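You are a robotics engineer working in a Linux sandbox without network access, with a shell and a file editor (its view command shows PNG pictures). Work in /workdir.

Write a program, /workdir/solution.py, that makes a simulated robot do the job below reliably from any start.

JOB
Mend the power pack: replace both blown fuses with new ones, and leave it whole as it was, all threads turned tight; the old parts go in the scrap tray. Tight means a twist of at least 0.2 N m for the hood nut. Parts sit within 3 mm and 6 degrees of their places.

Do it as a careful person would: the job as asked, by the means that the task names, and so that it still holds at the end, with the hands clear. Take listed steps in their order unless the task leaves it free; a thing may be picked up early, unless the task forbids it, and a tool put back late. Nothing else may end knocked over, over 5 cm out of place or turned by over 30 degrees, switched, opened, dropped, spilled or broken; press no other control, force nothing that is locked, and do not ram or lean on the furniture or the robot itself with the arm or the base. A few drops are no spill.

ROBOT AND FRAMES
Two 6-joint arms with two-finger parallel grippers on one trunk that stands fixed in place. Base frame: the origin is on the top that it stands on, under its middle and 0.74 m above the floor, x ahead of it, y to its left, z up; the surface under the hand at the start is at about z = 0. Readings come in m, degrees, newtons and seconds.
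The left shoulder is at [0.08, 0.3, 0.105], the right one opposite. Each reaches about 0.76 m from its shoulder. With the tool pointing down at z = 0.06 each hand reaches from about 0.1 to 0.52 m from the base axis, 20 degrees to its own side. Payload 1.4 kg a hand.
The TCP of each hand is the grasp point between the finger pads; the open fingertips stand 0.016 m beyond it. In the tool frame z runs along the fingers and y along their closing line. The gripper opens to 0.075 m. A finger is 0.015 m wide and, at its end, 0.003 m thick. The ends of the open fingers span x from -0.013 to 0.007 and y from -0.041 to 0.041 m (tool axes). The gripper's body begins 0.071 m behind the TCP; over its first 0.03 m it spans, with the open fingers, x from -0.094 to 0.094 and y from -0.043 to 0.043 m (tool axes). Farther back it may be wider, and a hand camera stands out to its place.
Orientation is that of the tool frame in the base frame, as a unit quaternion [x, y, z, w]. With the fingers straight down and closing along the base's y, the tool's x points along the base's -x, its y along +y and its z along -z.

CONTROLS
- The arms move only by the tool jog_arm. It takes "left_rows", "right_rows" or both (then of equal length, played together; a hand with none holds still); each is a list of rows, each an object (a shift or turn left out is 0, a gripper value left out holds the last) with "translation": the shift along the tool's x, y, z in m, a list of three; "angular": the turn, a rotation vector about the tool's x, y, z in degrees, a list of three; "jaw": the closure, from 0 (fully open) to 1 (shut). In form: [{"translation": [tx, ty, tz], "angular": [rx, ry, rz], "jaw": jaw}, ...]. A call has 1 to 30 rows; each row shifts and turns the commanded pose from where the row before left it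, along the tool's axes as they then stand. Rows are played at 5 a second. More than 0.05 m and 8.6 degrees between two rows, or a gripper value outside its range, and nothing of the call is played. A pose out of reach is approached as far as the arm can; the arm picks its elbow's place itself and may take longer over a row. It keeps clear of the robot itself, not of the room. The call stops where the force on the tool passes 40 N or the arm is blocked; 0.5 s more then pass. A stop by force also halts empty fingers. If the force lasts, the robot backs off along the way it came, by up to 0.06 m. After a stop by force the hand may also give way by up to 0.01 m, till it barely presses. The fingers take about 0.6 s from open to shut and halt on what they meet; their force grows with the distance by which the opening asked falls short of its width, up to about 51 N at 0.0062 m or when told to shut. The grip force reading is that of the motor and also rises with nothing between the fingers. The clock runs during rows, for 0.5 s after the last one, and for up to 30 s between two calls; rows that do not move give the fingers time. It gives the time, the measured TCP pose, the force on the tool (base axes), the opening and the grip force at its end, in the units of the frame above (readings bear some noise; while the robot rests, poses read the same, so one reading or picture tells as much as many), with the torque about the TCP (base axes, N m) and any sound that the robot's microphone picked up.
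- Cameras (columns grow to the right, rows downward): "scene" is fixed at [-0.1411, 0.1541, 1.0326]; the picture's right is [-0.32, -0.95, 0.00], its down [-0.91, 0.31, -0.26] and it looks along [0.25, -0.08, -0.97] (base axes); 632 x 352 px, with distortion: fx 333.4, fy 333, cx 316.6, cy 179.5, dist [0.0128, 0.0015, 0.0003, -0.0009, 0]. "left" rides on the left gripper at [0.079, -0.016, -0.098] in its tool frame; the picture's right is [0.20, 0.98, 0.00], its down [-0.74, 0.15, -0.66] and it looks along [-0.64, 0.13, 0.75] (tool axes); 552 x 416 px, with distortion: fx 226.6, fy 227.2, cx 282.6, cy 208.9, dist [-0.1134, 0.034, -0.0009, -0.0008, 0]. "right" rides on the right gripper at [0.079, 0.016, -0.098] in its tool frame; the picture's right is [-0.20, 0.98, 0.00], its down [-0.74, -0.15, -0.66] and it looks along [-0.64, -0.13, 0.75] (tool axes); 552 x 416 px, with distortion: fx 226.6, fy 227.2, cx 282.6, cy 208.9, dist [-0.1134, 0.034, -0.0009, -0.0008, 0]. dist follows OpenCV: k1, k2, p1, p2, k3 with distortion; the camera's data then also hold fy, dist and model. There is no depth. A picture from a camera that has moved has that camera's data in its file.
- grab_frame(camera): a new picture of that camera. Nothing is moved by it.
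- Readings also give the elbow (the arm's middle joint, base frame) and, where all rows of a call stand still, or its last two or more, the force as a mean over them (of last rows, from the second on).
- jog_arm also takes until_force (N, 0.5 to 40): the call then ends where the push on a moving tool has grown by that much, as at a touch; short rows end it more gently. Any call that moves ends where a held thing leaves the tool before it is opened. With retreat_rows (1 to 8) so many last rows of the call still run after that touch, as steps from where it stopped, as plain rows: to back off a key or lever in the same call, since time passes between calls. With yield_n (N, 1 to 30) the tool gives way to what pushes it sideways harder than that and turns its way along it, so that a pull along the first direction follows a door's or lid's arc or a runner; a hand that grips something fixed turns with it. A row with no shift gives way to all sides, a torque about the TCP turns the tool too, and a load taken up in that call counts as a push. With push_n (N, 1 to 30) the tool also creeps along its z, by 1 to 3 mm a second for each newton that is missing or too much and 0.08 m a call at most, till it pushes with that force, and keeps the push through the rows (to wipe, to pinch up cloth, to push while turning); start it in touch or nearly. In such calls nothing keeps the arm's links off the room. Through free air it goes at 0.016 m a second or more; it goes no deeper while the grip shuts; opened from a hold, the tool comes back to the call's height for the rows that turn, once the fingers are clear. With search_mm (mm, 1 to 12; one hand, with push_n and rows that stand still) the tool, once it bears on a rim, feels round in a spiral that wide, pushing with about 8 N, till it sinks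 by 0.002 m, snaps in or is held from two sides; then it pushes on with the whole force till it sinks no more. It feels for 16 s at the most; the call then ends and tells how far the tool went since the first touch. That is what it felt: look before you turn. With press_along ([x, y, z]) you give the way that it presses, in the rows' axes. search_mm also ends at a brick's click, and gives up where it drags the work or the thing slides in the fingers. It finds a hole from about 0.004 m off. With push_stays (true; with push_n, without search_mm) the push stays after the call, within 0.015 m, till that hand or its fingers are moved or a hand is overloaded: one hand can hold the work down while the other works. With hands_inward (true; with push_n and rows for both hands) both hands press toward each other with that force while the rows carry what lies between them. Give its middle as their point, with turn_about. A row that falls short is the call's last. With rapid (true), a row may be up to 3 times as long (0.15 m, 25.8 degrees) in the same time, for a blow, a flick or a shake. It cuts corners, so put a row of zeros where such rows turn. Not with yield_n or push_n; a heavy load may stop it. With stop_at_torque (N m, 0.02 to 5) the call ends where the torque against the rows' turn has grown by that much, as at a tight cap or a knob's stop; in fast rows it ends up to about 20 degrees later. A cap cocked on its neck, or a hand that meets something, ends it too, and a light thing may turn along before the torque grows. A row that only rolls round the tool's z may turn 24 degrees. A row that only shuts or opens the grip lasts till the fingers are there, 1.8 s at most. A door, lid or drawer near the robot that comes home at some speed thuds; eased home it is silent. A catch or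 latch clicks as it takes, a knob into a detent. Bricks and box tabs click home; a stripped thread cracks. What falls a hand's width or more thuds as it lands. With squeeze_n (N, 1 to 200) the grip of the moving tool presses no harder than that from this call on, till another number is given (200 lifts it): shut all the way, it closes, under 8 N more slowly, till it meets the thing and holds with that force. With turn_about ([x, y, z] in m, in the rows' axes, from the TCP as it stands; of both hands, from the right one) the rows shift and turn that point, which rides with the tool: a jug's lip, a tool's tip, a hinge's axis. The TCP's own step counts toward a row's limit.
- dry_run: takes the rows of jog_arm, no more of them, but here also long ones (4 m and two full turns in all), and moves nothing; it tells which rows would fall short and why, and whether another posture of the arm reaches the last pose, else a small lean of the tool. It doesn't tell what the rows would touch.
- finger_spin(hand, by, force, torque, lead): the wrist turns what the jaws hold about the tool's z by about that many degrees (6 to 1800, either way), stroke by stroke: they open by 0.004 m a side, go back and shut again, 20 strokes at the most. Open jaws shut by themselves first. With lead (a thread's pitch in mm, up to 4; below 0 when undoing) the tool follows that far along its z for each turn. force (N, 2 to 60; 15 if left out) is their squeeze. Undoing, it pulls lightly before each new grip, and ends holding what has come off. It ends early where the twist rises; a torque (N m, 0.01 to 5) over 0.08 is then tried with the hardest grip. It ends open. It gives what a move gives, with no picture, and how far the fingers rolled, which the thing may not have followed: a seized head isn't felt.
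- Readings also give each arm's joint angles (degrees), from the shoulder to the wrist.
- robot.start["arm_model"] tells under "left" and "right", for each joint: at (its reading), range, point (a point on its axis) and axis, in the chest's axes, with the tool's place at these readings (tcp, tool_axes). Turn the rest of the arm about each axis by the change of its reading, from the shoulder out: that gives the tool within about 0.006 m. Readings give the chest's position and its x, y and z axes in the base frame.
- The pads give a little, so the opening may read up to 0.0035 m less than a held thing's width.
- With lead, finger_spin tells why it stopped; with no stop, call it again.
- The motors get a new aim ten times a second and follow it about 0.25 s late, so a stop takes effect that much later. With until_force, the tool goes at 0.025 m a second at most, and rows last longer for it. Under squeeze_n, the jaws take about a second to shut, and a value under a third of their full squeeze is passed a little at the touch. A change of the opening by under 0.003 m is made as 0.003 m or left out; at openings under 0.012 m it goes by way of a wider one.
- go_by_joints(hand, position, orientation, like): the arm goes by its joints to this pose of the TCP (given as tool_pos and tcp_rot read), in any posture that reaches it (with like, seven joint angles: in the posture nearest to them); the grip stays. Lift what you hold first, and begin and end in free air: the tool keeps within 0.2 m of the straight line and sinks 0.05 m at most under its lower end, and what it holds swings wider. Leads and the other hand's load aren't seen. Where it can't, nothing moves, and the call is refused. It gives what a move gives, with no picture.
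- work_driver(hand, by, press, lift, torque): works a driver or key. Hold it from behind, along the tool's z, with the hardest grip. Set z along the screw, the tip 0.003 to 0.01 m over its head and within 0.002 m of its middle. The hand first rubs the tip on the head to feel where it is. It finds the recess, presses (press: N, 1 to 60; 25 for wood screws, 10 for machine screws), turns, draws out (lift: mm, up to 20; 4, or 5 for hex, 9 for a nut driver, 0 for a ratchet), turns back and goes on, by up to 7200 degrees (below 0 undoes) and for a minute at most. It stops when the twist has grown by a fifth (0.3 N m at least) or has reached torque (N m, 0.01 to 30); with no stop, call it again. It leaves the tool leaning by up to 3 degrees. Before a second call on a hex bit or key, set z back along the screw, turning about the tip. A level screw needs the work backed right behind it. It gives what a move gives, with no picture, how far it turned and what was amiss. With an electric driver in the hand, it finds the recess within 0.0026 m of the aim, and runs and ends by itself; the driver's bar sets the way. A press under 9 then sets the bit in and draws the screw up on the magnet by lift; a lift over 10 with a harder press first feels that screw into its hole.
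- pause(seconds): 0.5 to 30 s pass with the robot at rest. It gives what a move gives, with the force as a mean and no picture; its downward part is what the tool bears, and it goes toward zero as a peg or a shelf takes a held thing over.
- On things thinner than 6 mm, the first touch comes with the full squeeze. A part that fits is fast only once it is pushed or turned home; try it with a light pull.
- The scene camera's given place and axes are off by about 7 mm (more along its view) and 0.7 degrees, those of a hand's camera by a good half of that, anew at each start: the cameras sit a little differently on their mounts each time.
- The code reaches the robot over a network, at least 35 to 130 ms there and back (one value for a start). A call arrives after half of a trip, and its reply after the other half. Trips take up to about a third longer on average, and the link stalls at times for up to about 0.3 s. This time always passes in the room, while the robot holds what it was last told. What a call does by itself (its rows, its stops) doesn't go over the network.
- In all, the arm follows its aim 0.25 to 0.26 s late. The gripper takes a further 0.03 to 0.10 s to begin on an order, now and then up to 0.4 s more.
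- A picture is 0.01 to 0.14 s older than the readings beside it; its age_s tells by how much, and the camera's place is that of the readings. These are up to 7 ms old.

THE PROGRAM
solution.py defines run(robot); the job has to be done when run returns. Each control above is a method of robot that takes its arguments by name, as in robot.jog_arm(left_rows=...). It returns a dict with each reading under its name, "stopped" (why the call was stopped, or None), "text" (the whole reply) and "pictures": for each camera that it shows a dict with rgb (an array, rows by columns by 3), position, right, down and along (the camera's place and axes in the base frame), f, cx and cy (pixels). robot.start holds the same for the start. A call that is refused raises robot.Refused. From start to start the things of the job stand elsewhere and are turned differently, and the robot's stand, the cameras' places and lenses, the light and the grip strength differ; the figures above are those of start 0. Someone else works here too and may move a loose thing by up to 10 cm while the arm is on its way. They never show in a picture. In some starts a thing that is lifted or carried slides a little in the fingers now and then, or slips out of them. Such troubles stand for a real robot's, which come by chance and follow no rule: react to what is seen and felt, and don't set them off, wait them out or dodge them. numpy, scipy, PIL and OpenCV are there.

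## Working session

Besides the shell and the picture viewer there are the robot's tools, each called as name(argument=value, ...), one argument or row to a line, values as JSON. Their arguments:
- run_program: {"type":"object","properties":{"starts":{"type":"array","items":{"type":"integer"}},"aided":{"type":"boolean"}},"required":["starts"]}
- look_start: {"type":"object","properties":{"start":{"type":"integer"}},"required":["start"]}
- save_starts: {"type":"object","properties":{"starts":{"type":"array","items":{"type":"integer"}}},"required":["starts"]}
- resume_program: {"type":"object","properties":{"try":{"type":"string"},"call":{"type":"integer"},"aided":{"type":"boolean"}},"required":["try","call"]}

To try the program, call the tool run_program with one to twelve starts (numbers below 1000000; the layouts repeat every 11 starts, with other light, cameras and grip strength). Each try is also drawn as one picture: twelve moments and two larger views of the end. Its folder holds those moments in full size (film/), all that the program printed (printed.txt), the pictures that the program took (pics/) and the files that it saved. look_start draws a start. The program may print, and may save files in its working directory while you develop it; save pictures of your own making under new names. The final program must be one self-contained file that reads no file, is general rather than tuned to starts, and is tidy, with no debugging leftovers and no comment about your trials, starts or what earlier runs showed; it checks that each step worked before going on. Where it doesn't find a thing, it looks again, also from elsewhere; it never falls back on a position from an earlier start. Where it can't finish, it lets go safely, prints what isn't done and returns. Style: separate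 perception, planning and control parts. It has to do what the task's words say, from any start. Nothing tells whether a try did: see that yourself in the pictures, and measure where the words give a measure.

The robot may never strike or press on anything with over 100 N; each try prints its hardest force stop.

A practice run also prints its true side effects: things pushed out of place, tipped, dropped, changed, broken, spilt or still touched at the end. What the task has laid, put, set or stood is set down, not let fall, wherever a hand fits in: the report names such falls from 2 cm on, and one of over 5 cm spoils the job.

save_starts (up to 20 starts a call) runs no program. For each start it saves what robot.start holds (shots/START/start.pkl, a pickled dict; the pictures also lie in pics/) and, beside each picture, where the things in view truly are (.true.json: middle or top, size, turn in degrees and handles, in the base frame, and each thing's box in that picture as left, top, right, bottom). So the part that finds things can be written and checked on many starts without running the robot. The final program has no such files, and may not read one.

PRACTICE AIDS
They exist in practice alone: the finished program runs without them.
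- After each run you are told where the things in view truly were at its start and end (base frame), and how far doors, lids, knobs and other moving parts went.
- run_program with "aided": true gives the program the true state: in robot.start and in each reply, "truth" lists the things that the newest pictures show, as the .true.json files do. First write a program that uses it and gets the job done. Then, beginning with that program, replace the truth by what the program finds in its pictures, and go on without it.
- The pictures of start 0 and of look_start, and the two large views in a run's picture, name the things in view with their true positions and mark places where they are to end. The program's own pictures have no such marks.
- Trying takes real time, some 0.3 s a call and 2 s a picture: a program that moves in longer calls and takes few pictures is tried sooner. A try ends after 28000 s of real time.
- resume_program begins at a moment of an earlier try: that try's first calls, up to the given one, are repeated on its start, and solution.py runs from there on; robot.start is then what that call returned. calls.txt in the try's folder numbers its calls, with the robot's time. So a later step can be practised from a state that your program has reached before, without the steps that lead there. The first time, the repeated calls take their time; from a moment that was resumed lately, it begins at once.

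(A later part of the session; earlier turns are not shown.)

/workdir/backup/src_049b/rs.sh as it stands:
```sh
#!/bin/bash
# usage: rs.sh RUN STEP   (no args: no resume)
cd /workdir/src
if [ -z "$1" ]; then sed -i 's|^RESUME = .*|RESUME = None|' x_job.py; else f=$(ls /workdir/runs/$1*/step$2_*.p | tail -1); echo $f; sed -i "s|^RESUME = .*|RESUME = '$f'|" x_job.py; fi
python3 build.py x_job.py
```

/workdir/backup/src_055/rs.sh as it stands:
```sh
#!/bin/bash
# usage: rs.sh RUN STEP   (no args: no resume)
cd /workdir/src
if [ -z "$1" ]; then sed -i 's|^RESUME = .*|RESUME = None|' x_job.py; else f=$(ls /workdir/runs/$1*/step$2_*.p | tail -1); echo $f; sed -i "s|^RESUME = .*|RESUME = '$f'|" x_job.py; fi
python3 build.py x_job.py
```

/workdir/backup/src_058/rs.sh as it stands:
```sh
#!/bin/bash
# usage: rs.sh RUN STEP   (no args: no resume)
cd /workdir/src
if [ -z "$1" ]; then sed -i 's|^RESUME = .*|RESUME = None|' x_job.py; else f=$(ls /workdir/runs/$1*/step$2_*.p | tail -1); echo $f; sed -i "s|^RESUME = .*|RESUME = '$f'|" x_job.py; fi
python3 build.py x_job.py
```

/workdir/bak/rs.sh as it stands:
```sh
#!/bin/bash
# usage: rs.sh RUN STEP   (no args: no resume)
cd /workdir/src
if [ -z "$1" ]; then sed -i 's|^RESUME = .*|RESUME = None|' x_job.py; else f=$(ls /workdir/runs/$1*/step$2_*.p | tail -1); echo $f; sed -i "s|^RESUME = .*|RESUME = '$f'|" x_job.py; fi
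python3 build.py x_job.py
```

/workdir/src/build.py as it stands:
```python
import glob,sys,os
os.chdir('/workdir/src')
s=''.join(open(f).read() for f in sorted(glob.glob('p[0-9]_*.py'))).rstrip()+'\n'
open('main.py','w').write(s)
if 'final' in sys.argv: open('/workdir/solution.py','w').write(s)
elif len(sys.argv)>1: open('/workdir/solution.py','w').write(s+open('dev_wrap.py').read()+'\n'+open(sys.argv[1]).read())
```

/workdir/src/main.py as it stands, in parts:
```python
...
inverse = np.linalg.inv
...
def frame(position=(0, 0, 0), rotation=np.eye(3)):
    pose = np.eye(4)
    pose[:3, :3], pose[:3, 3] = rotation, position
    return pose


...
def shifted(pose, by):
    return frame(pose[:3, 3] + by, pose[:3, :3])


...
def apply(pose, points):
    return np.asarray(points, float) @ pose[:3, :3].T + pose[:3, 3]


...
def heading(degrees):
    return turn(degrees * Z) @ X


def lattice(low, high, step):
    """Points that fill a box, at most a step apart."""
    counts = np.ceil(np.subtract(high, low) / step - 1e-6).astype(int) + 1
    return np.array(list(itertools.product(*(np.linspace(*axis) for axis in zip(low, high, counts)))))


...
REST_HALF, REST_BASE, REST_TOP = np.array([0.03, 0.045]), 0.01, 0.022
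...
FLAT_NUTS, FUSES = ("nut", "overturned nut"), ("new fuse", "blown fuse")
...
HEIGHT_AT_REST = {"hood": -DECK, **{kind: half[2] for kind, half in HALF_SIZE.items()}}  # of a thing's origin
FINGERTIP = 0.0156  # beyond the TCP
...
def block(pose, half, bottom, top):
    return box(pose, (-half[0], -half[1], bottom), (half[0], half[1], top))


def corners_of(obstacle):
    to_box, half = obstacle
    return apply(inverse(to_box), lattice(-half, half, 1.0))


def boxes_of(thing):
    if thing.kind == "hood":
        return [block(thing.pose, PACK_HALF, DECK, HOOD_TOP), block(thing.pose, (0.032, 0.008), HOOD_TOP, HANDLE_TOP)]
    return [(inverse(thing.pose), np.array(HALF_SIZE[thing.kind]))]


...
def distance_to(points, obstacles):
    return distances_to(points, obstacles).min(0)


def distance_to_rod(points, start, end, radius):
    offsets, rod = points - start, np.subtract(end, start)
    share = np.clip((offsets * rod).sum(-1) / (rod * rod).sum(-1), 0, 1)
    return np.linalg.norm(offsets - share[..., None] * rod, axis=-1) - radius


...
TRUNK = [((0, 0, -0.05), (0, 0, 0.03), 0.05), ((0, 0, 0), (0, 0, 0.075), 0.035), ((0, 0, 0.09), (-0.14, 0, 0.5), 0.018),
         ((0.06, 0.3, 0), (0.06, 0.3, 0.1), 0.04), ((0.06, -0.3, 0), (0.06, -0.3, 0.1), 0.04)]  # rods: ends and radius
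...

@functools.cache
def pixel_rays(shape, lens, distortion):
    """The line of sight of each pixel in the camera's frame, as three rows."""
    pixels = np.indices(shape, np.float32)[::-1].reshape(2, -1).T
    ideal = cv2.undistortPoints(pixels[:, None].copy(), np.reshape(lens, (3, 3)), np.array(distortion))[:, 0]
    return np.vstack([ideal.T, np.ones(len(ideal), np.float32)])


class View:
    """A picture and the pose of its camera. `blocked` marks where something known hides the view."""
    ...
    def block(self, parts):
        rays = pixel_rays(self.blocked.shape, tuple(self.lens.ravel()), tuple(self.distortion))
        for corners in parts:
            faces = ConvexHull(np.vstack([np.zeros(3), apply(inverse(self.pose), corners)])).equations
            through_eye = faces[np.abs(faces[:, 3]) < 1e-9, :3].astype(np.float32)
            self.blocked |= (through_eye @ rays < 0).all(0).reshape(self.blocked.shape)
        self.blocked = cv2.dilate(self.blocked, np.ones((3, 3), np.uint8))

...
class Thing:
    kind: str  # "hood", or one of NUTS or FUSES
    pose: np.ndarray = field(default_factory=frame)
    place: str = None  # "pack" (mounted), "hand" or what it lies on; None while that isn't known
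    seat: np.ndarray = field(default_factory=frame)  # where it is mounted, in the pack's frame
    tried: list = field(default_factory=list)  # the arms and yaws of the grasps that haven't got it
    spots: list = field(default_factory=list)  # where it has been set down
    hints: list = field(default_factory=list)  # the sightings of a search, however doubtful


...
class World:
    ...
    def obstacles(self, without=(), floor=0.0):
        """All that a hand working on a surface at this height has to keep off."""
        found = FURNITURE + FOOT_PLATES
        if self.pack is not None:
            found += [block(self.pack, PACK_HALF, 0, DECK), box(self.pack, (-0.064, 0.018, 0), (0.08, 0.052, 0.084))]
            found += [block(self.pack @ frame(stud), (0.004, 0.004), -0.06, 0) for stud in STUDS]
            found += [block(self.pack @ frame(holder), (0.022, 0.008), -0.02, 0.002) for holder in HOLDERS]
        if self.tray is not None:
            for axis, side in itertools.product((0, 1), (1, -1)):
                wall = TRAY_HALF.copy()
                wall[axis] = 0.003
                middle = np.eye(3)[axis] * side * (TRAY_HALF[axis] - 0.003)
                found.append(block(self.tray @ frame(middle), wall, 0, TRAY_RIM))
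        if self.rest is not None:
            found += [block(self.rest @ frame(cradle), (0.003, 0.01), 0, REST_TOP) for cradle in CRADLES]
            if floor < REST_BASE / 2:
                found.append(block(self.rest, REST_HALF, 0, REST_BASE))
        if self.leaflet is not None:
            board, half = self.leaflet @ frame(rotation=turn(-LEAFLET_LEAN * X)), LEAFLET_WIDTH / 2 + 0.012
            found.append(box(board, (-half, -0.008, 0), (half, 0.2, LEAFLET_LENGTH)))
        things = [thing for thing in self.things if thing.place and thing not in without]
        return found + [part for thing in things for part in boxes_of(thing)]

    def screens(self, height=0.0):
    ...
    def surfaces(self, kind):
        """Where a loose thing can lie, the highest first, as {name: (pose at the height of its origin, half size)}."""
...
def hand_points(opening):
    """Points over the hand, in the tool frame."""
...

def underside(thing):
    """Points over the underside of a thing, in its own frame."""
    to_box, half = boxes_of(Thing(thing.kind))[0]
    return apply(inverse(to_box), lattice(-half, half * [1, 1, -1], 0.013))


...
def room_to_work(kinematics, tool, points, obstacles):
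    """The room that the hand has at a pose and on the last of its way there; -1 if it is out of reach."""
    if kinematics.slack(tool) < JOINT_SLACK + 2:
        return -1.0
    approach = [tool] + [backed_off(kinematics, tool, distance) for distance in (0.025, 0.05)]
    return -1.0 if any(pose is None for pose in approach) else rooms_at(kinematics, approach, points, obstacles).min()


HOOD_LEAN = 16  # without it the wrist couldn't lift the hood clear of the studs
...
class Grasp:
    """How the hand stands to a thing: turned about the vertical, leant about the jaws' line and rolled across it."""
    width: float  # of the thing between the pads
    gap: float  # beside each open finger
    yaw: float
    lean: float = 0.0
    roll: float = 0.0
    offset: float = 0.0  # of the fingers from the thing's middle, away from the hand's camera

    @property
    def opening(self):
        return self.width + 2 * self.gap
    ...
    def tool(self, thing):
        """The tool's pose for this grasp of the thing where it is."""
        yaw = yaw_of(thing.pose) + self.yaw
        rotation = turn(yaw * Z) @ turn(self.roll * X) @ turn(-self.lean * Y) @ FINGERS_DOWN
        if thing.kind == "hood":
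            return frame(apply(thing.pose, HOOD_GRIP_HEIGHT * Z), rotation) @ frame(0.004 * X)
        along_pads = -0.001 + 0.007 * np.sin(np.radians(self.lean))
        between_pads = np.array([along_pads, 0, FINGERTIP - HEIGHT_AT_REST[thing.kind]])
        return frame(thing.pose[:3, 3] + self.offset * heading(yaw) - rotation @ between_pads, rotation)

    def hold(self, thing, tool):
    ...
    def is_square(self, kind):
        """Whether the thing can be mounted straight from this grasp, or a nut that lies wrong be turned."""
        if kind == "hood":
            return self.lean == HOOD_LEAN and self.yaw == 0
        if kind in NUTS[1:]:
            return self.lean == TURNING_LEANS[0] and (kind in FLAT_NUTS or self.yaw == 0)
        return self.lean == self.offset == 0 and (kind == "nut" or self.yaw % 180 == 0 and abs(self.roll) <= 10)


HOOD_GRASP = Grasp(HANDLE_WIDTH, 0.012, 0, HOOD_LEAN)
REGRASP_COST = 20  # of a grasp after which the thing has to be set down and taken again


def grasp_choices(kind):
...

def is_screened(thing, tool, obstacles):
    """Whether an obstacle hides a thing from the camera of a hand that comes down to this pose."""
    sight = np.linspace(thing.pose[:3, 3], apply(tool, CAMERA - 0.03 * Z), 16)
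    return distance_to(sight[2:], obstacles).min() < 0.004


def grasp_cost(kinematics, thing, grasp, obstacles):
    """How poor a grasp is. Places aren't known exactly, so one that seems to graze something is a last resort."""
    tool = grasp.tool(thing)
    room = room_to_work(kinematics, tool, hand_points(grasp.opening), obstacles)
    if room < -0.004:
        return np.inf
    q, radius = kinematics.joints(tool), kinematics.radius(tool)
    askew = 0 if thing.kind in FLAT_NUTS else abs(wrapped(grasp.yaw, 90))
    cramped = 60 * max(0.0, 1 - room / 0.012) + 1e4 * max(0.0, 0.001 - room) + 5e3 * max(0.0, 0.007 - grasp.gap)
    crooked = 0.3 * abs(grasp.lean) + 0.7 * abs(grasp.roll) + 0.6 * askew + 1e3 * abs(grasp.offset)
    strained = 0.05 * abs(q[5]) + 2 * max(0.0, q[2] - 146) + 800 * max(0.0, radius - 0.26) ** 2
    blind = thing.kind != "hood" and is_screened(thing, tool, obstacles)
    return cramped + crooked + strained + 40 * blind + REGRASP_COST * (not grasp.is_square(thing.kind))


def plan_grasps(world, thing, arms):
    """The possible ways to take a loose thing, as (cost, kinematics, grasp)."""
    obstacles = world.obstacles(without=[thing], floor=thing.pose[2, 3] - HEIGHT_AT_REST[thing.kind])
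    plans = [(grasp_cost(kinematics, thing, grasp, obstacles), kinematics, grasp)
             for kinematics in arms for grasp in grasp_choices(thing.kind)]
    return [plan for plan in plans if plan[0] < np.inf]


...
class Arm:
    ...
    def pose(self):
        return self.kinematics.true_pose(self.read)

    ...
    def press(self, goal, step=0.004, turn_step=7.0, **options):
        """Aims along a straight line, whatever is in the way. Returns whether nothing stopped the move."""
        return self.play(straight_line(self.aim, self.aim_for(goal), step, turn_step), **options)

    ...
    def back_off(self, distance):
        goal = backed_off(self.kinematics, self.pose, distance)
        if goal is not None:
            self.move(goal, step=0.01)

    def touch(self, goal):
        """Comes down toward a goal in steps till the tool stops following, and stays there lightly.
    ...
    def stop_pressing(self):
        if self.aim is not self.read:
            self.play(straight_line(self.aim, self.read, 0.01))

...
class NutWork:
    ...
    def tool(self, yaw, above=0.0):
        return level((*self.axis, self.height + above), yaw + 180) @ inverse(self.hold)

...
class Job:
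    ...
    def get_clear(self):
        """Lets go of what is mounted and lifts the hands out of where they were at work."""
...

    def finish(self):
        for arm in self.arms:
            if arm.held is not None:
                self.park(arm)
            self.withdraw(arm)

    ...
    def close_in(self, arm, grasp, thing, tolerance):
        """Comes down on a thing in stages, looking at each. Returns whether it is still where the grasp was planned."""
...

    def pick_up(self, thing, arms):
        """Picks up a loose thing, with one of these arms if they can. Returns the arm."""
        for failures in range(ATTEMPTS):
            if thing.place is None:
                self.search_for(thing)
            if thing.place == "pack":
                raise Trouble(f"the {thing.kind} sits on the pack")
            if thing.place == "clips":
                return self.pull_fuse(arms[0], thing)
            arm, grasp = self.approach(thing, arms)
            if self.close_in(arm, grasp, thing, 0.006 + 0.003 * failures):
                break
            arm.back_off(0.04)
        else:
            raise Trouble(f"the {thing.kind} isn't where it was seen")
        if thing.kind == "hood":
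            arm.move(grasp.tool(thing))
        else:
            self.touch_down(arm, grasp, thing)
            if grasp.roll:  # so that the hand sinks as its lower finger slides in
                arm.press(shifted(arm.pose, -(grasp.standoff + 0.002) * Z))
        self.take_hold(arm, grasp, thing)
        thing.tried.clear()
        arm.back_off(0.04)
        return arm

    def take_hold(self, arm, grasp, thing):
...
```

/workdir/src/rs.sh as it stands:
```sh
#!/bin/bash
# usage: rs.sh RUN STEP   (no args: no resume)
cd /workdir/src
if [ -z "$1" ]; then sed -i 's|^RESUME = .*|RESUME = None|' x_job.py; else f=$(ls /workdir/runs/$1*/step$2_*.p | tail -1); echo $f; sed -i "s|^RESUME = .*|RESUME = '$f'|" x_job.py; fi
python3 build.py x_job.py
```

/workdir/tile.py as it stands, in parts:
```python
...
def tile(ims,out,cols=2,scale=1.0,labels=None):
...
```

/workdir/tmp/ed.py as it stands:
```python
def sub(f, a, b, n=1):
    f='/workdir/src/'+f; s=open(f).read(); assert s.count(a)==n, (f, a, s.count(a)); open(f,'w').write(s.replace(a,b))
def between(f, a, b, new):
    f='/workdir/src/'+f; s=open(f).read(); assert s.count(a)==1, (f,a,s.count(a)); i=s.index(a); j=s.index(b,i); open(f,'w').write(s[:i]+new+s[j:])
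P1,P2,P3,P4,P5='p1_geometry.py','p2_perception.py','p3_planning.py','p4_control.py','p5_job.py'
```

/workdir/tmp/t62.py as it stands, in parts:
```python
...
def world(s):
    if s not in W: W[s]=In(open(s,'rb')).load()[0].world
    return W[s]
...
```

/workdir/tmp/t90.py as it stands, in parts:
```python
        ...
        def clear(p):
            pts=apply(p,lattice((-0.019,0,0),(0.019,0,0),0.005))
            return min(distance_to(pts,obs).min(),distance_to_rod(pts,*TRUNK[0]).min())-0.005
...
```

```bash
cd /workdir/src; cat p4_control.py
```

```text
# ======================================================================================
# Control: one arm, moved in true poses
# ======================================================================================

FULL_OPENING = 0.075
MOST_ROWS = 30


class Trouble(Exception):
    """A step has not worked out."""


class NotFound(Trouble):
    """A search of the whole table has been in vain."""


class Arm:
    """`read` is the tool's pose as the motors tell it, and `aim` the pose that they are told to hold."""

    def __init__(self, robot, side):
        self.robot, self.side = robot, side
        self.kinematics = Kinematics(side)
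        self.held = self.hold = None  # the thing in the fingers and its pose in the tool frame
        self.is_square = False  # whether it can be mounted from this hold
        self.is_shut = False
        self.sounds = []
        self.take(robot.start)
        self.aim = self.read
        picture = robot.start["pictures"][side]
        self.mount = calibrate_mount(picture, self.opening, inverse(self.read) @ stated_camera_pose(picture))
        self.tint = camera_tint(picture, self.opening, self.mount)

    @property
    def pose(self):
        return self.kinematics.true_pose(self.read)

    def take(self, reply):
        self.read = frame(reply[f"{self.side}_tool_pos"], Rotation.from_quat(reply[f"{self.side}_tcp_rot"]).as_matrix())
        self.opening = reply[f"{self.side}_grip_width"]
        self.sounds.append(str(reply.get("heard", "")))
        if self.held is not None:
            self.held.pose = self.pose @ self.hold

    def look(self):
        view = View(self.robot.grab_frame(camera=self.side)["pictures"][self.side], self.pose @ self.mount, self.tint)
        view.block(apply(self.pose, corners) for corners in hand_parts(self.opening))
        return view

    def aim_for(self, goal):
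        """The pose that the motors read when the tool truly is at the goal."""
        if goal is None or self.kinematics.slack(goal) < -20:
            raise Trouble(f"the {self.side} hand doesn't reach that far")
        return self.kinematics.read_pose(goal)

    def rows(self, aims):
        steps = (inverse(last) @ aim for last, aim in zip([self.aim] + aims, aims))
        return [{"translation": step[:3, 3].tolist(), "angular": turn_between(np.eye(4), step).tolist()}
                for step in steps]

    def play(self, aims, opening=None, **options):
        """Sends the motors through these aims. Returns whether that went to its end."""
        for first in range(0, len(aims), MOST_ROWS):
            part = aims[first:first + MOST_ROWS]
            rows = self.rows(part)
            if opening is not None:
                rows[0]["jaw"], self.is_shut = 1 - opening / FULL_OPENING, opening == 0
            reply = self.robot.jog_arm(**{f"{self.side}_rows": rows}, **options)
            self.take(reply)
            self.aim = self.read if reply["stopped"] else part[-1]
            if self.held is not None and "left the tool" in str(reply["stopped"]):
                lost = self.held
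                lost.place = self.held = None
                raise Trouble(f"the {lost.kind} slipped out of the fingers")
            if reply["stopped"]:
                return False
        return True

    def relax(self):
        """With nothing pressing on the tool, the aim can be no farther from it than the joints' friction allows."""
        shift = np.clip(self.aim[:3, 3] - self.read[:3, 3], -0.0015, 0.0015)
        self.aim = turned(shifted(self.read, shift), np.clip(turn_between(self.read, self.aim), -0.3, 0.3))

    def press(self, goal, step=0.004, turn_step=7.0, **options):
        """Aims along a straight line, whatever is in the way. Returns whether nothing stopped the move."""
        return self.play(straight_line(self.aim, self.aim_for(goal), step, turn_step), **options)

    def move(self, goal, step=0.015, **options):
        """Goes along a straight line through free air."""
        if not self.press(goal, step, **options):
            raise Trouble(f"the {self.side} hand met something")
        self.relax()

    def settle(self, goal, tolerance=0.0007):
        """Corrects the aim till the tool has come to the goal."""
        wanted = self.aim_for(goal)
        for _ in range(5):
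            self.relax()
            shift, rotation = wanted[:3, 3] - self.read[:3, 3], turn_between(self.read, wanted)
            if np.abs(shift * [1, 1, 0.6]).max() < tolerance and np.abs(rotation).max() < 0.5:
                break
            self.play(straight_line(self.aim, turned(shifted(self.aim, 0.8 * shift), 0.7 * rotation), 0.015))
        self.relax()

    def reach(self, goal, tolerance=0.0007):
        """Goes a short way, slowly and exactly."""
        self.move(goal, step=0.008)
        self.settle(goal, tolerance)

    def follows(self, way):
        """How many of these poses the robot can follow without meeting itself."""
        picked = range(len(way) - 1, -1, -(len(way) // MOST_ROWS + 1))[::-1]
        rows = self.rows([self.kinematics.read_pose(way[index]) for index in picked])
        short = re.search(r"fall short\D*(\d+)", self.robot.dry_run(**{f"{self.side}_rows": rows})["text"])
        return len(way) if short is None else picked[int(short.group(1)) - 1]

    def go(self, goal, world, opening=None, then=()):
        """Travels to the goal clear of all that is known, if there is a way and it can go on through `then`."""
        points = hand_points(max(self.opening, opening or 0))
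        if self.held is not None:
            points = np.vstack([points, apply(self.hold, underside(self.held))])
        obstacles = [TABLE] + world.obstacles(without=[self.held])
        low = self.held is not None and self.held.kind != "hood"
        for room in (ROOM, ROOM / 2, ROOM / 5):
            for way in WayFinder(self.kinematics, self.pose, goal, points, obstacles, room).ways(low):
                followed = self.follows(way + list(then))
                if followed == len(way) + len(then):
                    if not self.play([self.kinematics.read_pose(pose) for pose in way], opening):
                        raise Trouble(f"the {self.side} hand was stopped on its way")
                    self.relax()
                    return True
                if followed >= len(way) or distance_between(way[followed], goal) < 0.03:
                    return False
        return False

    def leave_start(self):
        """Swings out to the side before drawing back, since something tall may stand right under the hand."""
        kinematics = self.kinematics
        joints, bearing = kinematics.joints(self.pose), min(-kinematics.sign * kinematics.bearing(self.pose), HOME[0])
        self.release(0.02)
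        self.play(joint_line(kinematics, joints, np.array([bearing, *joints[1:]])))
        self.move(station(kinematics, bearing, *HOME[1:]), step=0.02)

    def back_off(self, distance):
        goal = backed_off(self.kinematics, self.pose, distance)
        if goal is not None:
            self.move(goal, step=0.01)

    def touch(self, goal):
        """Comes down toward a goal in steps till the tool stops following, and stays there lightly.
        Returns how far above the goal that is."""
        self.press(shifted(goal, 0.003 * Z))
        for depth in (0.002, 0.007, 0.012, 0.017):
            before = self.pose[2, 3]
            self.press(shifted(goal, -depth * Z))
            if before - self.pose[2, 3] < 0.0022 and self.read[2, 3] - self.aim[2, 3] > 0.004:
                break
        self.stop_pressing()
        return self.pose[2, 3] - goal[2, 3]

    def stop_pressing(self):
        if self.aim is not self.read:
            self.play(straight_line(self.aim, self.read, 0.01))

    def grip(self, squeeze=200):
        """Shuts the fingers and returns how wide the thing between them reads."""
        self.play([self.aim], opening=0.0, squeeze_n=squeeze)
        self.relax()
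        return self.opening

    def carry(self, thing, hold, square=True):
        self.held, self.hold, self.is_square = thing, hold, square
        thing.place, thing.pose = "hand", self.pose @ hold

    def release(self, opening, place=None):
        """Opens the fingers; what they held is then at this place."""
        if self.held is not None:
            self.held.place, self.held = place, None
        self.play([self.aim], opening=opening)
        self.relax()

    def heard(self, sound):
        """Whether there was such a sound since this was last asked."""
        sounds, self.sounds = self.sounds, []
        return any(sound in text for text in sounds)

    def twist(self):
        """How far the tool lags behind its aim about the vertical, which grows with the torque."""
        return turn_between(self.read, self.aim)[2]


def check_width(arm, width, what):
    """The pads give a little, so a thing reads somewhat thinner than it is."""
    if not width - 0.004 < arm.opening < width + 0.0015:
        raise Trouble(f"the fingers didn't shut on the {what}")


class NutWork:
    """Turns a nut on its stud, stroke by stroke. The nut's pose follows the thread."""

    OPENING, SQUEEZE, DEPTH = 0.04, 30, 0.012
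    TIGHT_LAG = 2.9  # beyond the lag of free turning; the wrist gives about 7 degrees per N m

    def __init__(self, arm, nut, middle):
        self.arm, self.nut = arm, nut
        self.low, self.high = stroke_range(arm.kinematics, middle)
        self.axis, self.height = middle[:2].copy(), middle[2]
        self.hold = frame(self.DEPTH * Z, turn(180 * X))

    @property
    def yaw(self):
        middle = (self.low + self.high) / 2
        return middle + wrapped(yaw_of(self.arm.pose) - 180 - middle)

    def tool(self, yaw, above=0.0):
        return level((*self.axis, self.height + above), yaw + 180) @ inverse(self.hold)

    def swing(self, to, above, **options):
        yaws = np.linspace(self.yaw, to, 2 + int(abs(to - self.yaw) / 18))[1:]
        return self.arm.play([self.arm.aim_for(self.tool(yaw, above)) for yaw in yaws], rapid=True, **options)

    def stroke(self, to, above=0.0, **options):
        """Turns the gripped nut. Returns by how many turns, and whether that went to its end."""
        start = self.yaw
        done = self.swing(to, above, **options)
        turns = (self.yaw - start) / 360
        self.height = np.clip(self.height + turns * THREAD_PITCH, NUT_SEATED, NUT_FREE)
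        self.nut.pose = level((*self.axis, self.height))
        return abs(turns), done

    def regrip(self, yaw, squeeze):
        self.arm.release(self.OPENING, "pack")
        self.hold = frame(self.DEPTH * Z, turn(180 * X))
        self.swing(yaw, 0.001)
        self.arm.settle(self.tool(yaw, 0.001), tolerance=0.0012)
        self.arm.grip(squeeze)
        check_width(self.arm, 2 * NUT_RADIUS, "nut")

    def comes_up(self):
        """Pulls lightly at the gripped nut."""
        start = self.arm.pose
        self.arm.press(shifted(start, 0.011 * Z))
        if self.arm.pose[2, 3] - start[2, 3] > 0.0055:
            return True
        self.arm.press(start)
        return False

    def undo(self):
        """Ends with the nut in the fingers, just over the stud."""
        turned_by = 0.0
        while turned_by < 10:
            self.regrip(self.low, self.SQUEEZE)
            turned_by += self.stroke(self.high, 0.001)[0]
            if self.height > NUT_FREE - 0.001 and self.comes_up():
                return self.arm.carry(self.nut, self.hold)
        raise Trouble("the nut doesn't come off")

    def start_thread(self):
        """Sets the held nut over the stud's tip, feeling around for it if it doesn't drop on at once."""
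        arm, yaw, stud = self.arm, self.yaw, self.axis
        self.hold = arm.hold
        for aside in feeling_round((0.0013, 6), (0.0026, 12)):
            self.axis = stud + aside[:2]
            arm.settle(self.tool(yaw, 0.009), tolerance=0.0005)
            arm.press(self.tool(yaw, -0.005), step=0.003)
            if arm.pose[2, 3] < self.tool(yaw, 0.0025)[2, 3]:
                self.axis = (stud + self.axis) / 2
                arm.held, self.nut.place = None, "pack"
                return
            arm.move(self.tool(yaw, 0.009))
        raise Trouble("the nut doesn't go onto its stud")

    def tighten(self, free_lag):
        """Turns the nut on in small steps with the hardest grip. Returns whether that made it tight."""
        self.regrip(self.yaw + 30 * ((self.high - self.yaw) // 30), 200)
        start, most = self.yaw, 0.0
        for step in range(1, 17):
            self.arm.press(self.tool(start - 4 * step))
            most = max(most, -self.arm.twist() - free_lag)
            if most > self.TIGHT_LAG or step > 8 and most < 0.8:
                break
        return most > 0.75 * self.TIGHT_LAG

    def do_up(self):
        """Runs the gripped nut down and tightens it. Returns whether it got as far as its seat."""
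        turned_by, lags = 0.0, []
        while turned_by < 9:
            turns, free = self.stroke(self.low, -0.003 if turned_by < 1.5 else -0.0005, stop_at_torque=0.15)
            turned_by += turns
            lag = -self.arm.twist()
            if free and lag < 1.5 + min(lags, default=lag):
                lags.append(lag)
            elif self.tighten(np.median(lags or [0.6])):
                self.arm.release(self.OPENING)
                return self.height < NUT_SEATED + 1.5 * THREAD_PITCH
            self.regrip(self.high, self.SQUEEZE)
        raise Trouble("the nut doesn't get tight")


class ClipWork:
    """Takes a fuse out of its clips or puts one in. `along` counts toward the hand's camera."""

    OPENING, DIP, PUSH, LEAN = 0.024, -0.001, 0.009, 9
    HOLD = frame((-0.001, 0, FINGERTIP - FUSE_RADIUS), turn(180 * X))

    def __init__(self, arm, seat):
        self.arm, self.seat = arm, facing(arm.kinematics, seat)

    @classmethod
    def suits(cls, hold):
        """Whether the fingers fit between the clips with the fuse held like this."""
        return abs(hold[0, 3] - cls.HOLD[0, 3]) < 0.0019

    def tool(self, along=0.0, up=0.0, lean=0.0, roll=0.0):
        hold = self.HOLD if self.arm.held is None else self.arm.hold
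        return self.seat @ frame((along, 0, up), turn(roll * X) @ turn(lean * Y)) @ inverse(hold)

    def rise(self):
        """How far the hand is above where it holds a seated fuse."""
        return self.arm.pose[2, 3] - self.tool()[2, 3]

    def pull(self, fuse):
        arm = self.arm
        arm.move(self.tool(), step=0.005)
        arm.settle(self.tool(), tolerance=0.001)
        arm.grip()
        check_width(arm, 2 * FUSE_RADIUS, fuse.kind)
        hold = frame((inverse(arm.pose) @ self.seat)[:3, 3] * [1, 0, 1], turn(180 * X))
        for up in (0.028, 0.038, 0.048):
            arm.press(within_reach(arm.kinematics, self.tool(up=up)), step=0.005)
            if self.rise() > up - 0.008:
                check_width(arm, 2 * FUSE_RADIUS, fuse.kind)
                arm.relax()
                return arm.carry(fuse, hold, square=False)
        arm.press(self.tool())
        raise Trouble("the fuse doesn't come out")

    def ready(self, along=DIP):
        """The pose from which a held fuse goes in."""
        return self.tool(along, 0.014, self.LEAN)

    def along(self):
        return (inverse(self.seat) @ self.arm.held.pose)[0, 3]

    def lay_on(self, along):
        """Dips the near end onto its clip and rocks it under a push, so that it creeps against the end stop.
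        Then lowers the far end. Returns whether both ends have come to lie between the stops."""
        arm = self.arm
        arm.press(self.tool(along, 0.003, self.LEAN), step=0.003)
        dipped = self.rise()
        arm.press(self.tool(self.PUSH, dipped - 0.0005, self.LEAN), step=0.003)
        rocking = (self.tool(self.PUSH, dipped - 0.001, self.LEAN, roll) for roll in (3, 6, 3, 0, -3, -6, -3, 0) * 4)
        arm.play([arm.aim_for(pose) for pose in rocking])
        if self.along() > 0.0045:
            return False
        arm.press(self.tool(self.PUSH, dipped - 0.005), step=0.003, turn_step=3)
        return self.along() < 0.0045 and self.rise() < dipped + 0.0005

    def push_in(self):
        """Lays the fuse on its clips and presses it home."""
        arm = self.arm
        for along in (self.DIP, self.DIP - 0.002, self.DIP):
            arm.settle(self.ready(along))
            if self.lay_on(along):
                arm.heard("snap")
                for depth in (0.022, 0.032):
                    arm.press(self.tool(0.004, -depth))
                    arm.press(self.tool(0, -0.002), step=0.01)
                    if arm.heard("snap") and self.rise() < 0.004 or self.rise() < 0.001:
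                        return
                break
            arm.move(self.ready(self.along()), step=0.005)
        arm.move(self.ready(), step=0.005)
        raise Trouble("the fuse doesn't go into its clips")
```

```bash
cd /workdir/tmp; python3 - <<'EOF'
from ld import *
ims=[]
for n in ('146','150','153','158','164','184','213','244','264','281','297','300'):
    im=cv2.imread(f'/workdir/runs/058_start134/pics/{n}_left.png');cv2.putText(im,n,(4,20),0,0.7,(0,255,255),2);ims.append(im)
tile(ims,'a.png',4,1)
EOF
cd ../src; ./rs.sh
```

```text
(no output)
```

View /workdir/tmp/a.png

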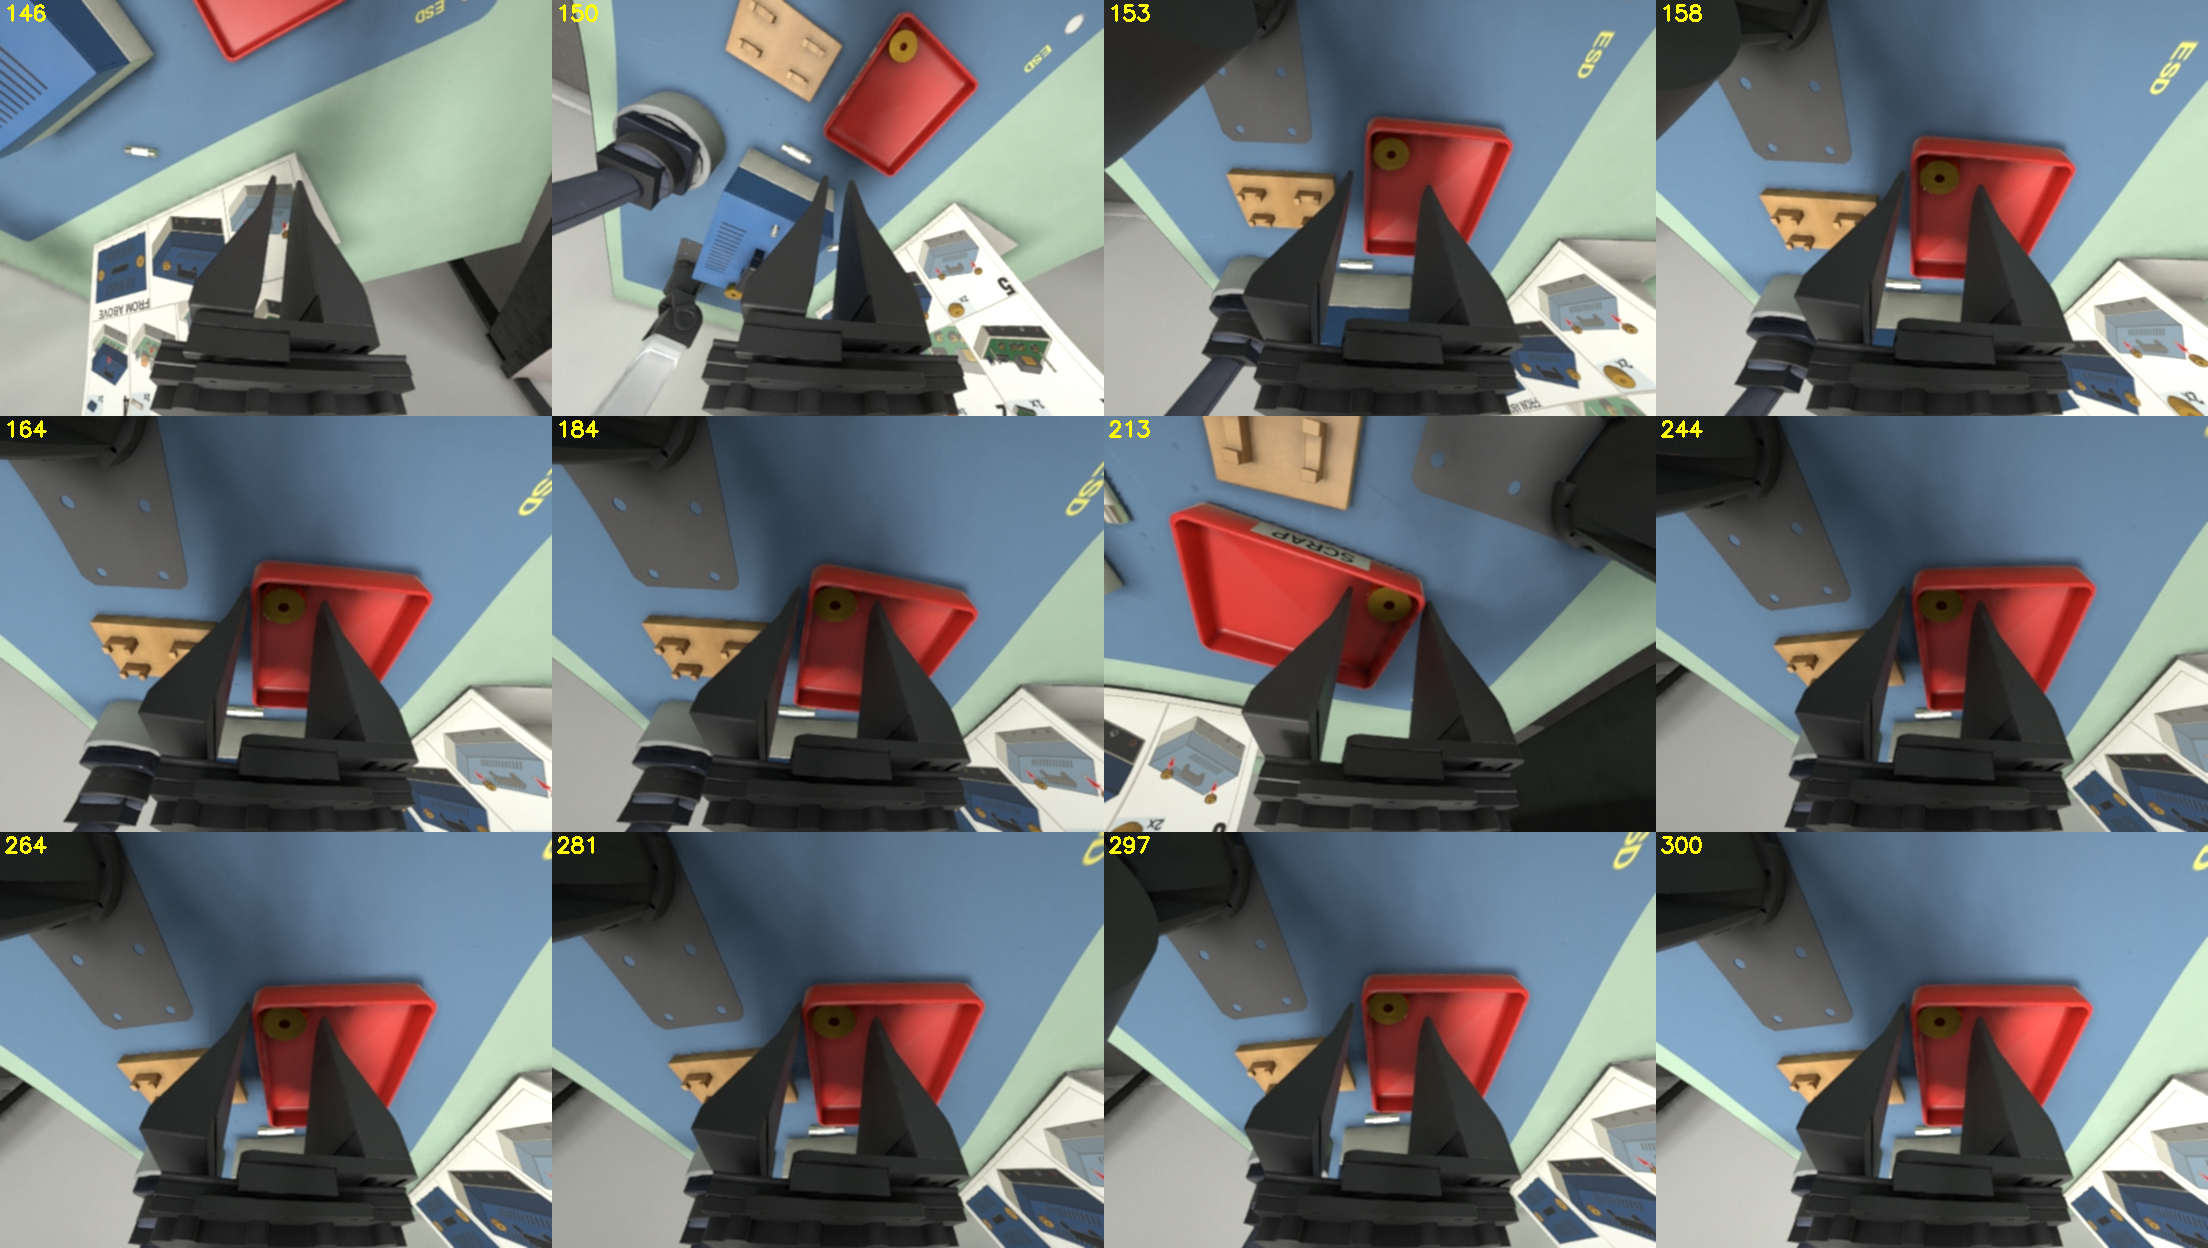

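```bash
cd /workdir/src; PYTHONPATH=/workdir/tmp python3 - <<'EOF'
from ed import *
# perception: obstacles that rise above the working surface
sub(P2,'''            if floor < REST_BASE / 2:
                found.append(block(self.rest, REST_HALF, 0, REST_BASE))
''','''            found.append(block(self.rest, REST_HALF, 0, REST_BASE))
''',1)
sub(P2,'''        return found + [part for thing in things for part in boxes_of(thing)]
''','''        found += [part for thing in things for part in boxes_of(thing)]
        return [obstacle for obstacle in found if corners_of(obstacle)[:, 2].max() > floor + 0.005]

    def around(self, thing):
        """The obstacles that stand about a loose thing."""
        return self.obstacles(without=[thing], floor=thing.pose[2, 3] - HEIGHT_AT_REST[thing.kind])
''',1)
sub(P2,'''    spots: list = field(default_factory=list)  # where it has been set down
''','''    misses: int = 0  # how often the fingers have shut on it in vain
    spots: list = field(default_factory=list)  # where it has been set down
''',1)
# planning
sub(P3,'''    width: float  # of the thing between the pads
''','''    width: float  # of the thing between the pads; 0 where the fingertips stand on top of it, to drag it
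''',1)
sub(P3,'''        return frame(thing.pose[:3, 3] + self.offset * heading(yaw) - rotation @ between_pads, rotation)
''','''        aside = self.offset * heading(yaw) if self.width else 2 * HEIGHT_AT_REST[thing.kind] * Z
        return frame(thing.pose[:3, 3] + aside - rotation @ between_pads, rotation)
''',1)
sub(P3,'''        if kind == "hood":
            return self.lean == HOOD_LEAN and self.yaw == 0
''','''        if not self.width:
            return False
        if kind == "hood":
            return self.lean == HOOD_LEAN and self.yaw == 0
''',1)
sub(P3,'''def is_screened(thing, tool, obstacles):
''','''def drag_choices(kind):
    yaws = () if kind == "hood" else range(0, 360, 180 if kind in FUSES else 30)
    return [Grasp(0, 0.003, yaw, lean) for yaw in yaws for lean in (0, 15, -15, 30, -30)]


def is_screened(thing, tool, obstacles):
''',1)
sub(P3,'''    room = room_to_work(kinematics, tool, hand_points(grasp.opening), obstacles)
    if room < -0.004:
        return np.inf
''','''    room = room_to_work(kinematics, tool, hand_points(grasp.opening), obstacles)
    room = min(room, distance_to(apply(tool, closing_points(grasp.opening, grasp.width)), obstacles).min())
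    if room < -0.004:
        return np.inf
''',1)
sub(P3,'''    return cramped + crooked + strained + 40 * blind + REGRASP_COST * (not grasp.is_square(thing.kind))
''','''    roundabout = REGRASP_COST * (not grasp.is_square(thing.kind)) + (15 * thing.misses if grasp.width else DRAG_COST)
    return cramped + crooked + strained + 40 * blind + roundabout
''',1)
sub(P3,'''REGRASP_COST = 20  # of a grasp after which the thing has to be set down and taken again
''','''REGRASP_COST = 20  # of a grasp after which the thing has to be set down and taken again
DRAG_COST, DRAG_LENGTH = 50, 0.022
''',1)
sub(P3,'''    obstacles = world.obstacles(without=[thing], floor=thing.pose[2, 3] - HEIGHT_AT_REST[thing.kind])
    plans = [(grasp_cost(kinematics, thing, grasp, obstacles), kinematics, grasp)
             for kinematics in arms for grasp in grasp_choices(thing.kind)]
    return [plan for plan in plans if plan[0] < np.inf]
''','''    obstacles = world.around(thing)
    plans = [(grasp_cost(kinematics, thing, grasp, obstacles), kinematics, grasp)
             for kinematics in arms for grasp in grasp_choices(thing.kind) + drag_choices(thing.kind)]
    return [plan for plan in plans if plan[0] < np.inf]


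def way_out(world, thing, kinematics, grasp):
    """The level shift that drags a thing farthest into the open, with the hand clear and without leaving its surface."""
    (surface, half), obstacles = world.surfaces(thing.kind)[thing.place], world.around(thing)
    outline = apply(thing.pose, underside(thing) * [1, 1, 0] * 0.7)

    def openness(shift):
        way = outline + np.linspace(shift / 4, shift, 4)[:, None]
        off_edge = (half - np.abs(apply(inverse(surface), way))[..., :2]).min(-1)
        rooms = [distance_to(way, obstacles), off_edge, *(distance_to_rod(way, *rod) for rod in TRUNK)]
        for_hand = room_to_work(kinematics, shifted(grasp.tool(thing), shift), hand_points(grasp.opening), obstacles)
        return np.min(rooms, (0, 2)).mean() + min(0.0, for_hand)

    return max((DRAG_LENGTH * heading(angle) for angle in range(0, 360, 15)), key=openness)
''',1)
sub(P3,'''def underside(thing):
''','''@functools.cache
def closing_points(opening, width):
    """Points over the space that the fingertips pass through as they shut, in the tool frame."""
    finger = lattice((-0.005, width / 2, FINGERTIP - 0.005), (0.0067, opening / 2, FINGERTIP), (0.006, 0.002, 1))
    return np.vstack([finger, finger * [1, -1, 1]])


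def underside(thing):
''',1)
# job
sub(P5,'''    def finish(self):
        for arm in self.arms:
''','''    def finish(self):
        self.get_clear()
        for arm in self.arms:
''',1)
sub(P5,'''            if self.close_in(arm, grasp, thing, 0.006 + 0.003 * failures):
                break
            arm.back_off(0.04)
''','''            if self.close_in(arm, grasp, thing, 0.006 + 0.003 * failures):
                if grasp.width:
                    break
                self.drag(arm, grasp, thing)
            arm.back_off(0.04)
''',1)
sub(P5,'''        self.take_hold(arm, grasp, thing)
        thing.tried.clear()
''','''        thing.misses += 1
        self.take_hold(arm, grasp, thing)
        thing.tried, thing.misses = [], 0
''',1)
sub(P5,'''    def pick_up(self, thing, arms):
''','''    def drag(self, arm, grasp, thing):
        """Draws a thing out of a corner, with the fingertips pressed on top of it."""
        shift = way_out(self.world, thing, arm.kinematics, grasp)
        arm.touch(grasp.tool(thing))
        pressed = shifted(arm.pose, -0.005 * Z)
        arm.press(pressed)
        arm.press(shifted(pressed, shift), step=0.003)
        arm.stop_pressing()
        thing.pose, thing.tried, thing.misses = shifted(thing.pose, shift), [], 0

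    def pick_up(self, thing, arms):
''',1)
EOF
python3 build.py; awk 'length>120' main.py; grep -n "found = FURNITURE" -B3 -A3 p2_perception.py; cat x_flip.py; sed -n 1,200p dev_wrap.py
```

```text
    """The level shift that drags a thing farthest into the open, with the hand clear and without leaving its surface."""
624-
625-    def obstacles(self, without=(), floor=0.0):
626-        """All that a hand working on a surface at this height has to keep off."""
627:        found = FURNITURE + FOOT_PLATES
628-        if self.pack is not None:
629-            found += [block(self.pack, PACK_HALF, 0, DECK), box(self.pack, (-0.064, 0.018, 0), (0.08, 0.052, 0.084))]
630-            found += [block(self.pack @ frame(stud), (0.004, 0.004), -0.06, 0) for stud in STUDS]
exec(open('/workdir/src/x_job.py').read().replace("RESUME = None", "RESUME = None"))
STATE = '/workdir/runs/049_start55/step4_124.p'


def say(job, tag):
    nut = job.nuts[0]
    job.arms[0].look()
    _print(tag, nut.kind, nut.place, P(nut.pose), [(np.round(o["centre"], 4).tolist(), o["yaw"], o["tilt"]) for o in TRUTH[0] or [] if "nut" in o["name"] and "centre" in o])


def run(robot):
    robot = Proxy(robot)
    job, first, CALLS[0] = load_state(STATE, robot)
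    STEP_START[0] = CALLS[0] + 400
    nut = job.nuts[0]
    choices = grasp_choices
    g = globals()
    try:
        say(job, "begin")
        g["grasp_choices"] = lambda kind: [c for c in choices(kind) if c.lean == -30]
        arm = job.pick_up(nut, job.arms[:1])
        g["grasp_choices"] = choices
        nut.kind = "overturned nut"
        job.turn_nut(arm)
        say(job, "turned once")
        g["grasp_choices"] = lambda kind: [c for c in choices(kind) if c.lean == -30 and c.yaw == 180]
        arm = job.pick_up(nut, job.arms[:1])
        g["grasp_choices"] = choices
        job.turn_nut(arm)
        say(job, "turned twice")
        _turn = Job.turn_nut

        def turn_nut(self, arm):
            _turn(self, arm)
            say(job, "righting")
        Job.turn_nut = turn_nut
        arm = job.fetch(nut, job.arms[:1])
        say(job, "fetched")
    except Exception:
        _print(traceback.format_exc()[-600:])


# ---------------------------------------------------------------- development wrapper
import glob, os, pickle, time, traceback
np.set_printoptions(precision=4, suppress=True, linewidth=200)
CALLS = [0]
TRUTH = [None]
STEP_START = [0]


def log(*a):
    with open("log.txt", "a") as f:
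        f.write(" ".join(map(str, a)) + "\n")


def P(pose):
    if pose is None:
        return "None"
    return "(%.1f %.1f %.1f | yaw %.1f tilt %.1f)" % (*(pose[:3, 3] * 1e3), yaw_of(pose), min(tilt_of(pose), 180 - tilt_of(pose)))


class Proxy:
    def __init__(self, robot):
        self._r = robot
        self.start, self.Refused = robot.start, robot.Refused
        TRUTH[0] = robot.start.get("truth")

    def __getattr__(self, name):
        def call(**kw):
            r = getattr(self._r, name)(**kw)
            CALLS[0] += 1
            STEP_START[0] += name == "dry_run"
            if CALLS[0] > STEP_START[0] + 260:
                raise RuntimeError("too many calls in this step")
            self.last = r
            if r.get("truth") is not None:
                TRUTH[0] = r["truth"]
            if name == "dry_run" and "fall short" in r["text"]:
                log("   dry:", r["text"][:110])
            return r
        return call


_play, _look = Arm.play, Arm.look


def play(self, aims, opening=None, **options):
    import sys
    names, f = [], sys._getframe(1)
    while f is not None and len(names) < 4:
        if not f.f_code.co_name.startswith(("<", "_wrapped")):
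            names.append(f.f_code.co_name)
        f = f.f_back
    try:
        return _play(self, aims, opening, **options)
    finally:
        r, s = self.robot.last, self.side
        f1 = lambda v: " ".join("%.1f" % x for x in v)
        p = self.pose
        log(f"#{CALLS[0]} {s[0]} {'<'.join(names[:3])} {len(aims)} ({f1(p[:3, 3] * 1e3)} y{wrapped(yaw_of(p) - 180):.0f} t{180 - tilt_of(p):.1f}) lag", f1((aims[-1][:3, 3] - self.read[:3, 3]) * 1e3),
            "/ %.1f" % turn_between(self.read, aims[-1])[2], "Fz", r[s + "_force"][2], "Tz", r[s + "_ft_torque"][2], "w%.1f g%.0f" % (self.opening * 1e3, r[s + "_grasp_force"]),
            r["stopped"] or "", r.get("heard", ""))


def look(self):
    import sys
    view = _look(self)
    r = self.robot.last
    tag = sys._getframe(1).f_code.co_name
    view.truth, view.name = r.get("truth"), f"{CALLS[0]:03d}_{self.side[0]}_{tag}"
    pickle.dump({"pic": r["pictures"][self.side], "truth": r.get("truth"), "side": self.side, "read": self.read, "mount": self.mount,
                 "offsets": self.kinematics.offsets.copy(), "opening": self.opening, "tint": self.tint, "pose": self.pose,
                 "held": None if self.held is None else self.held.kind, "hold": self.hold}, open(view.name + ".pkl", "wb"))
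    log("   look", view.name)
    return view


Arm.play, Arm.look = play, look


def traced(owner, name, show=lambda out: out):
    inner = owner[name] if isinstance(owner, dict) else getattr(owner, name)

    def _wrapped(*a, **k):
        t = time.process_time()
        out = inner(*a, **k)
        log(f"   {name} ->", show(out), "%.2fs" % (time.process_time() - t))
        return out
    if isinstance(owner, dict):
        owner[name] = _wrapped
    else:
        setattr(owner, name, _wrapped)


for _n in ("find_hood", "find_board", "calibrate_joints"):
    traced(globals(), _n, P)


def dump_state(state, name):
    class Out(pickle.Pickler):
        def persistent_id(self, o):
            if isinstance(o, Proxy):
                return "robot"
            if isinstance(o, type) and globals().get(o.__name__) is o and o.__module__ == Proxy.__module__:
                return o.__name__
    with open(name, "wb") as f:
        Out(f).dump(state)


def load_state(name, robot):
    class In(pickle.Unpickler):
        def persistent_load(self, key):
            return robot if key == "robot" else globals()[key]
    return In(open(name, "rb")).load()
```

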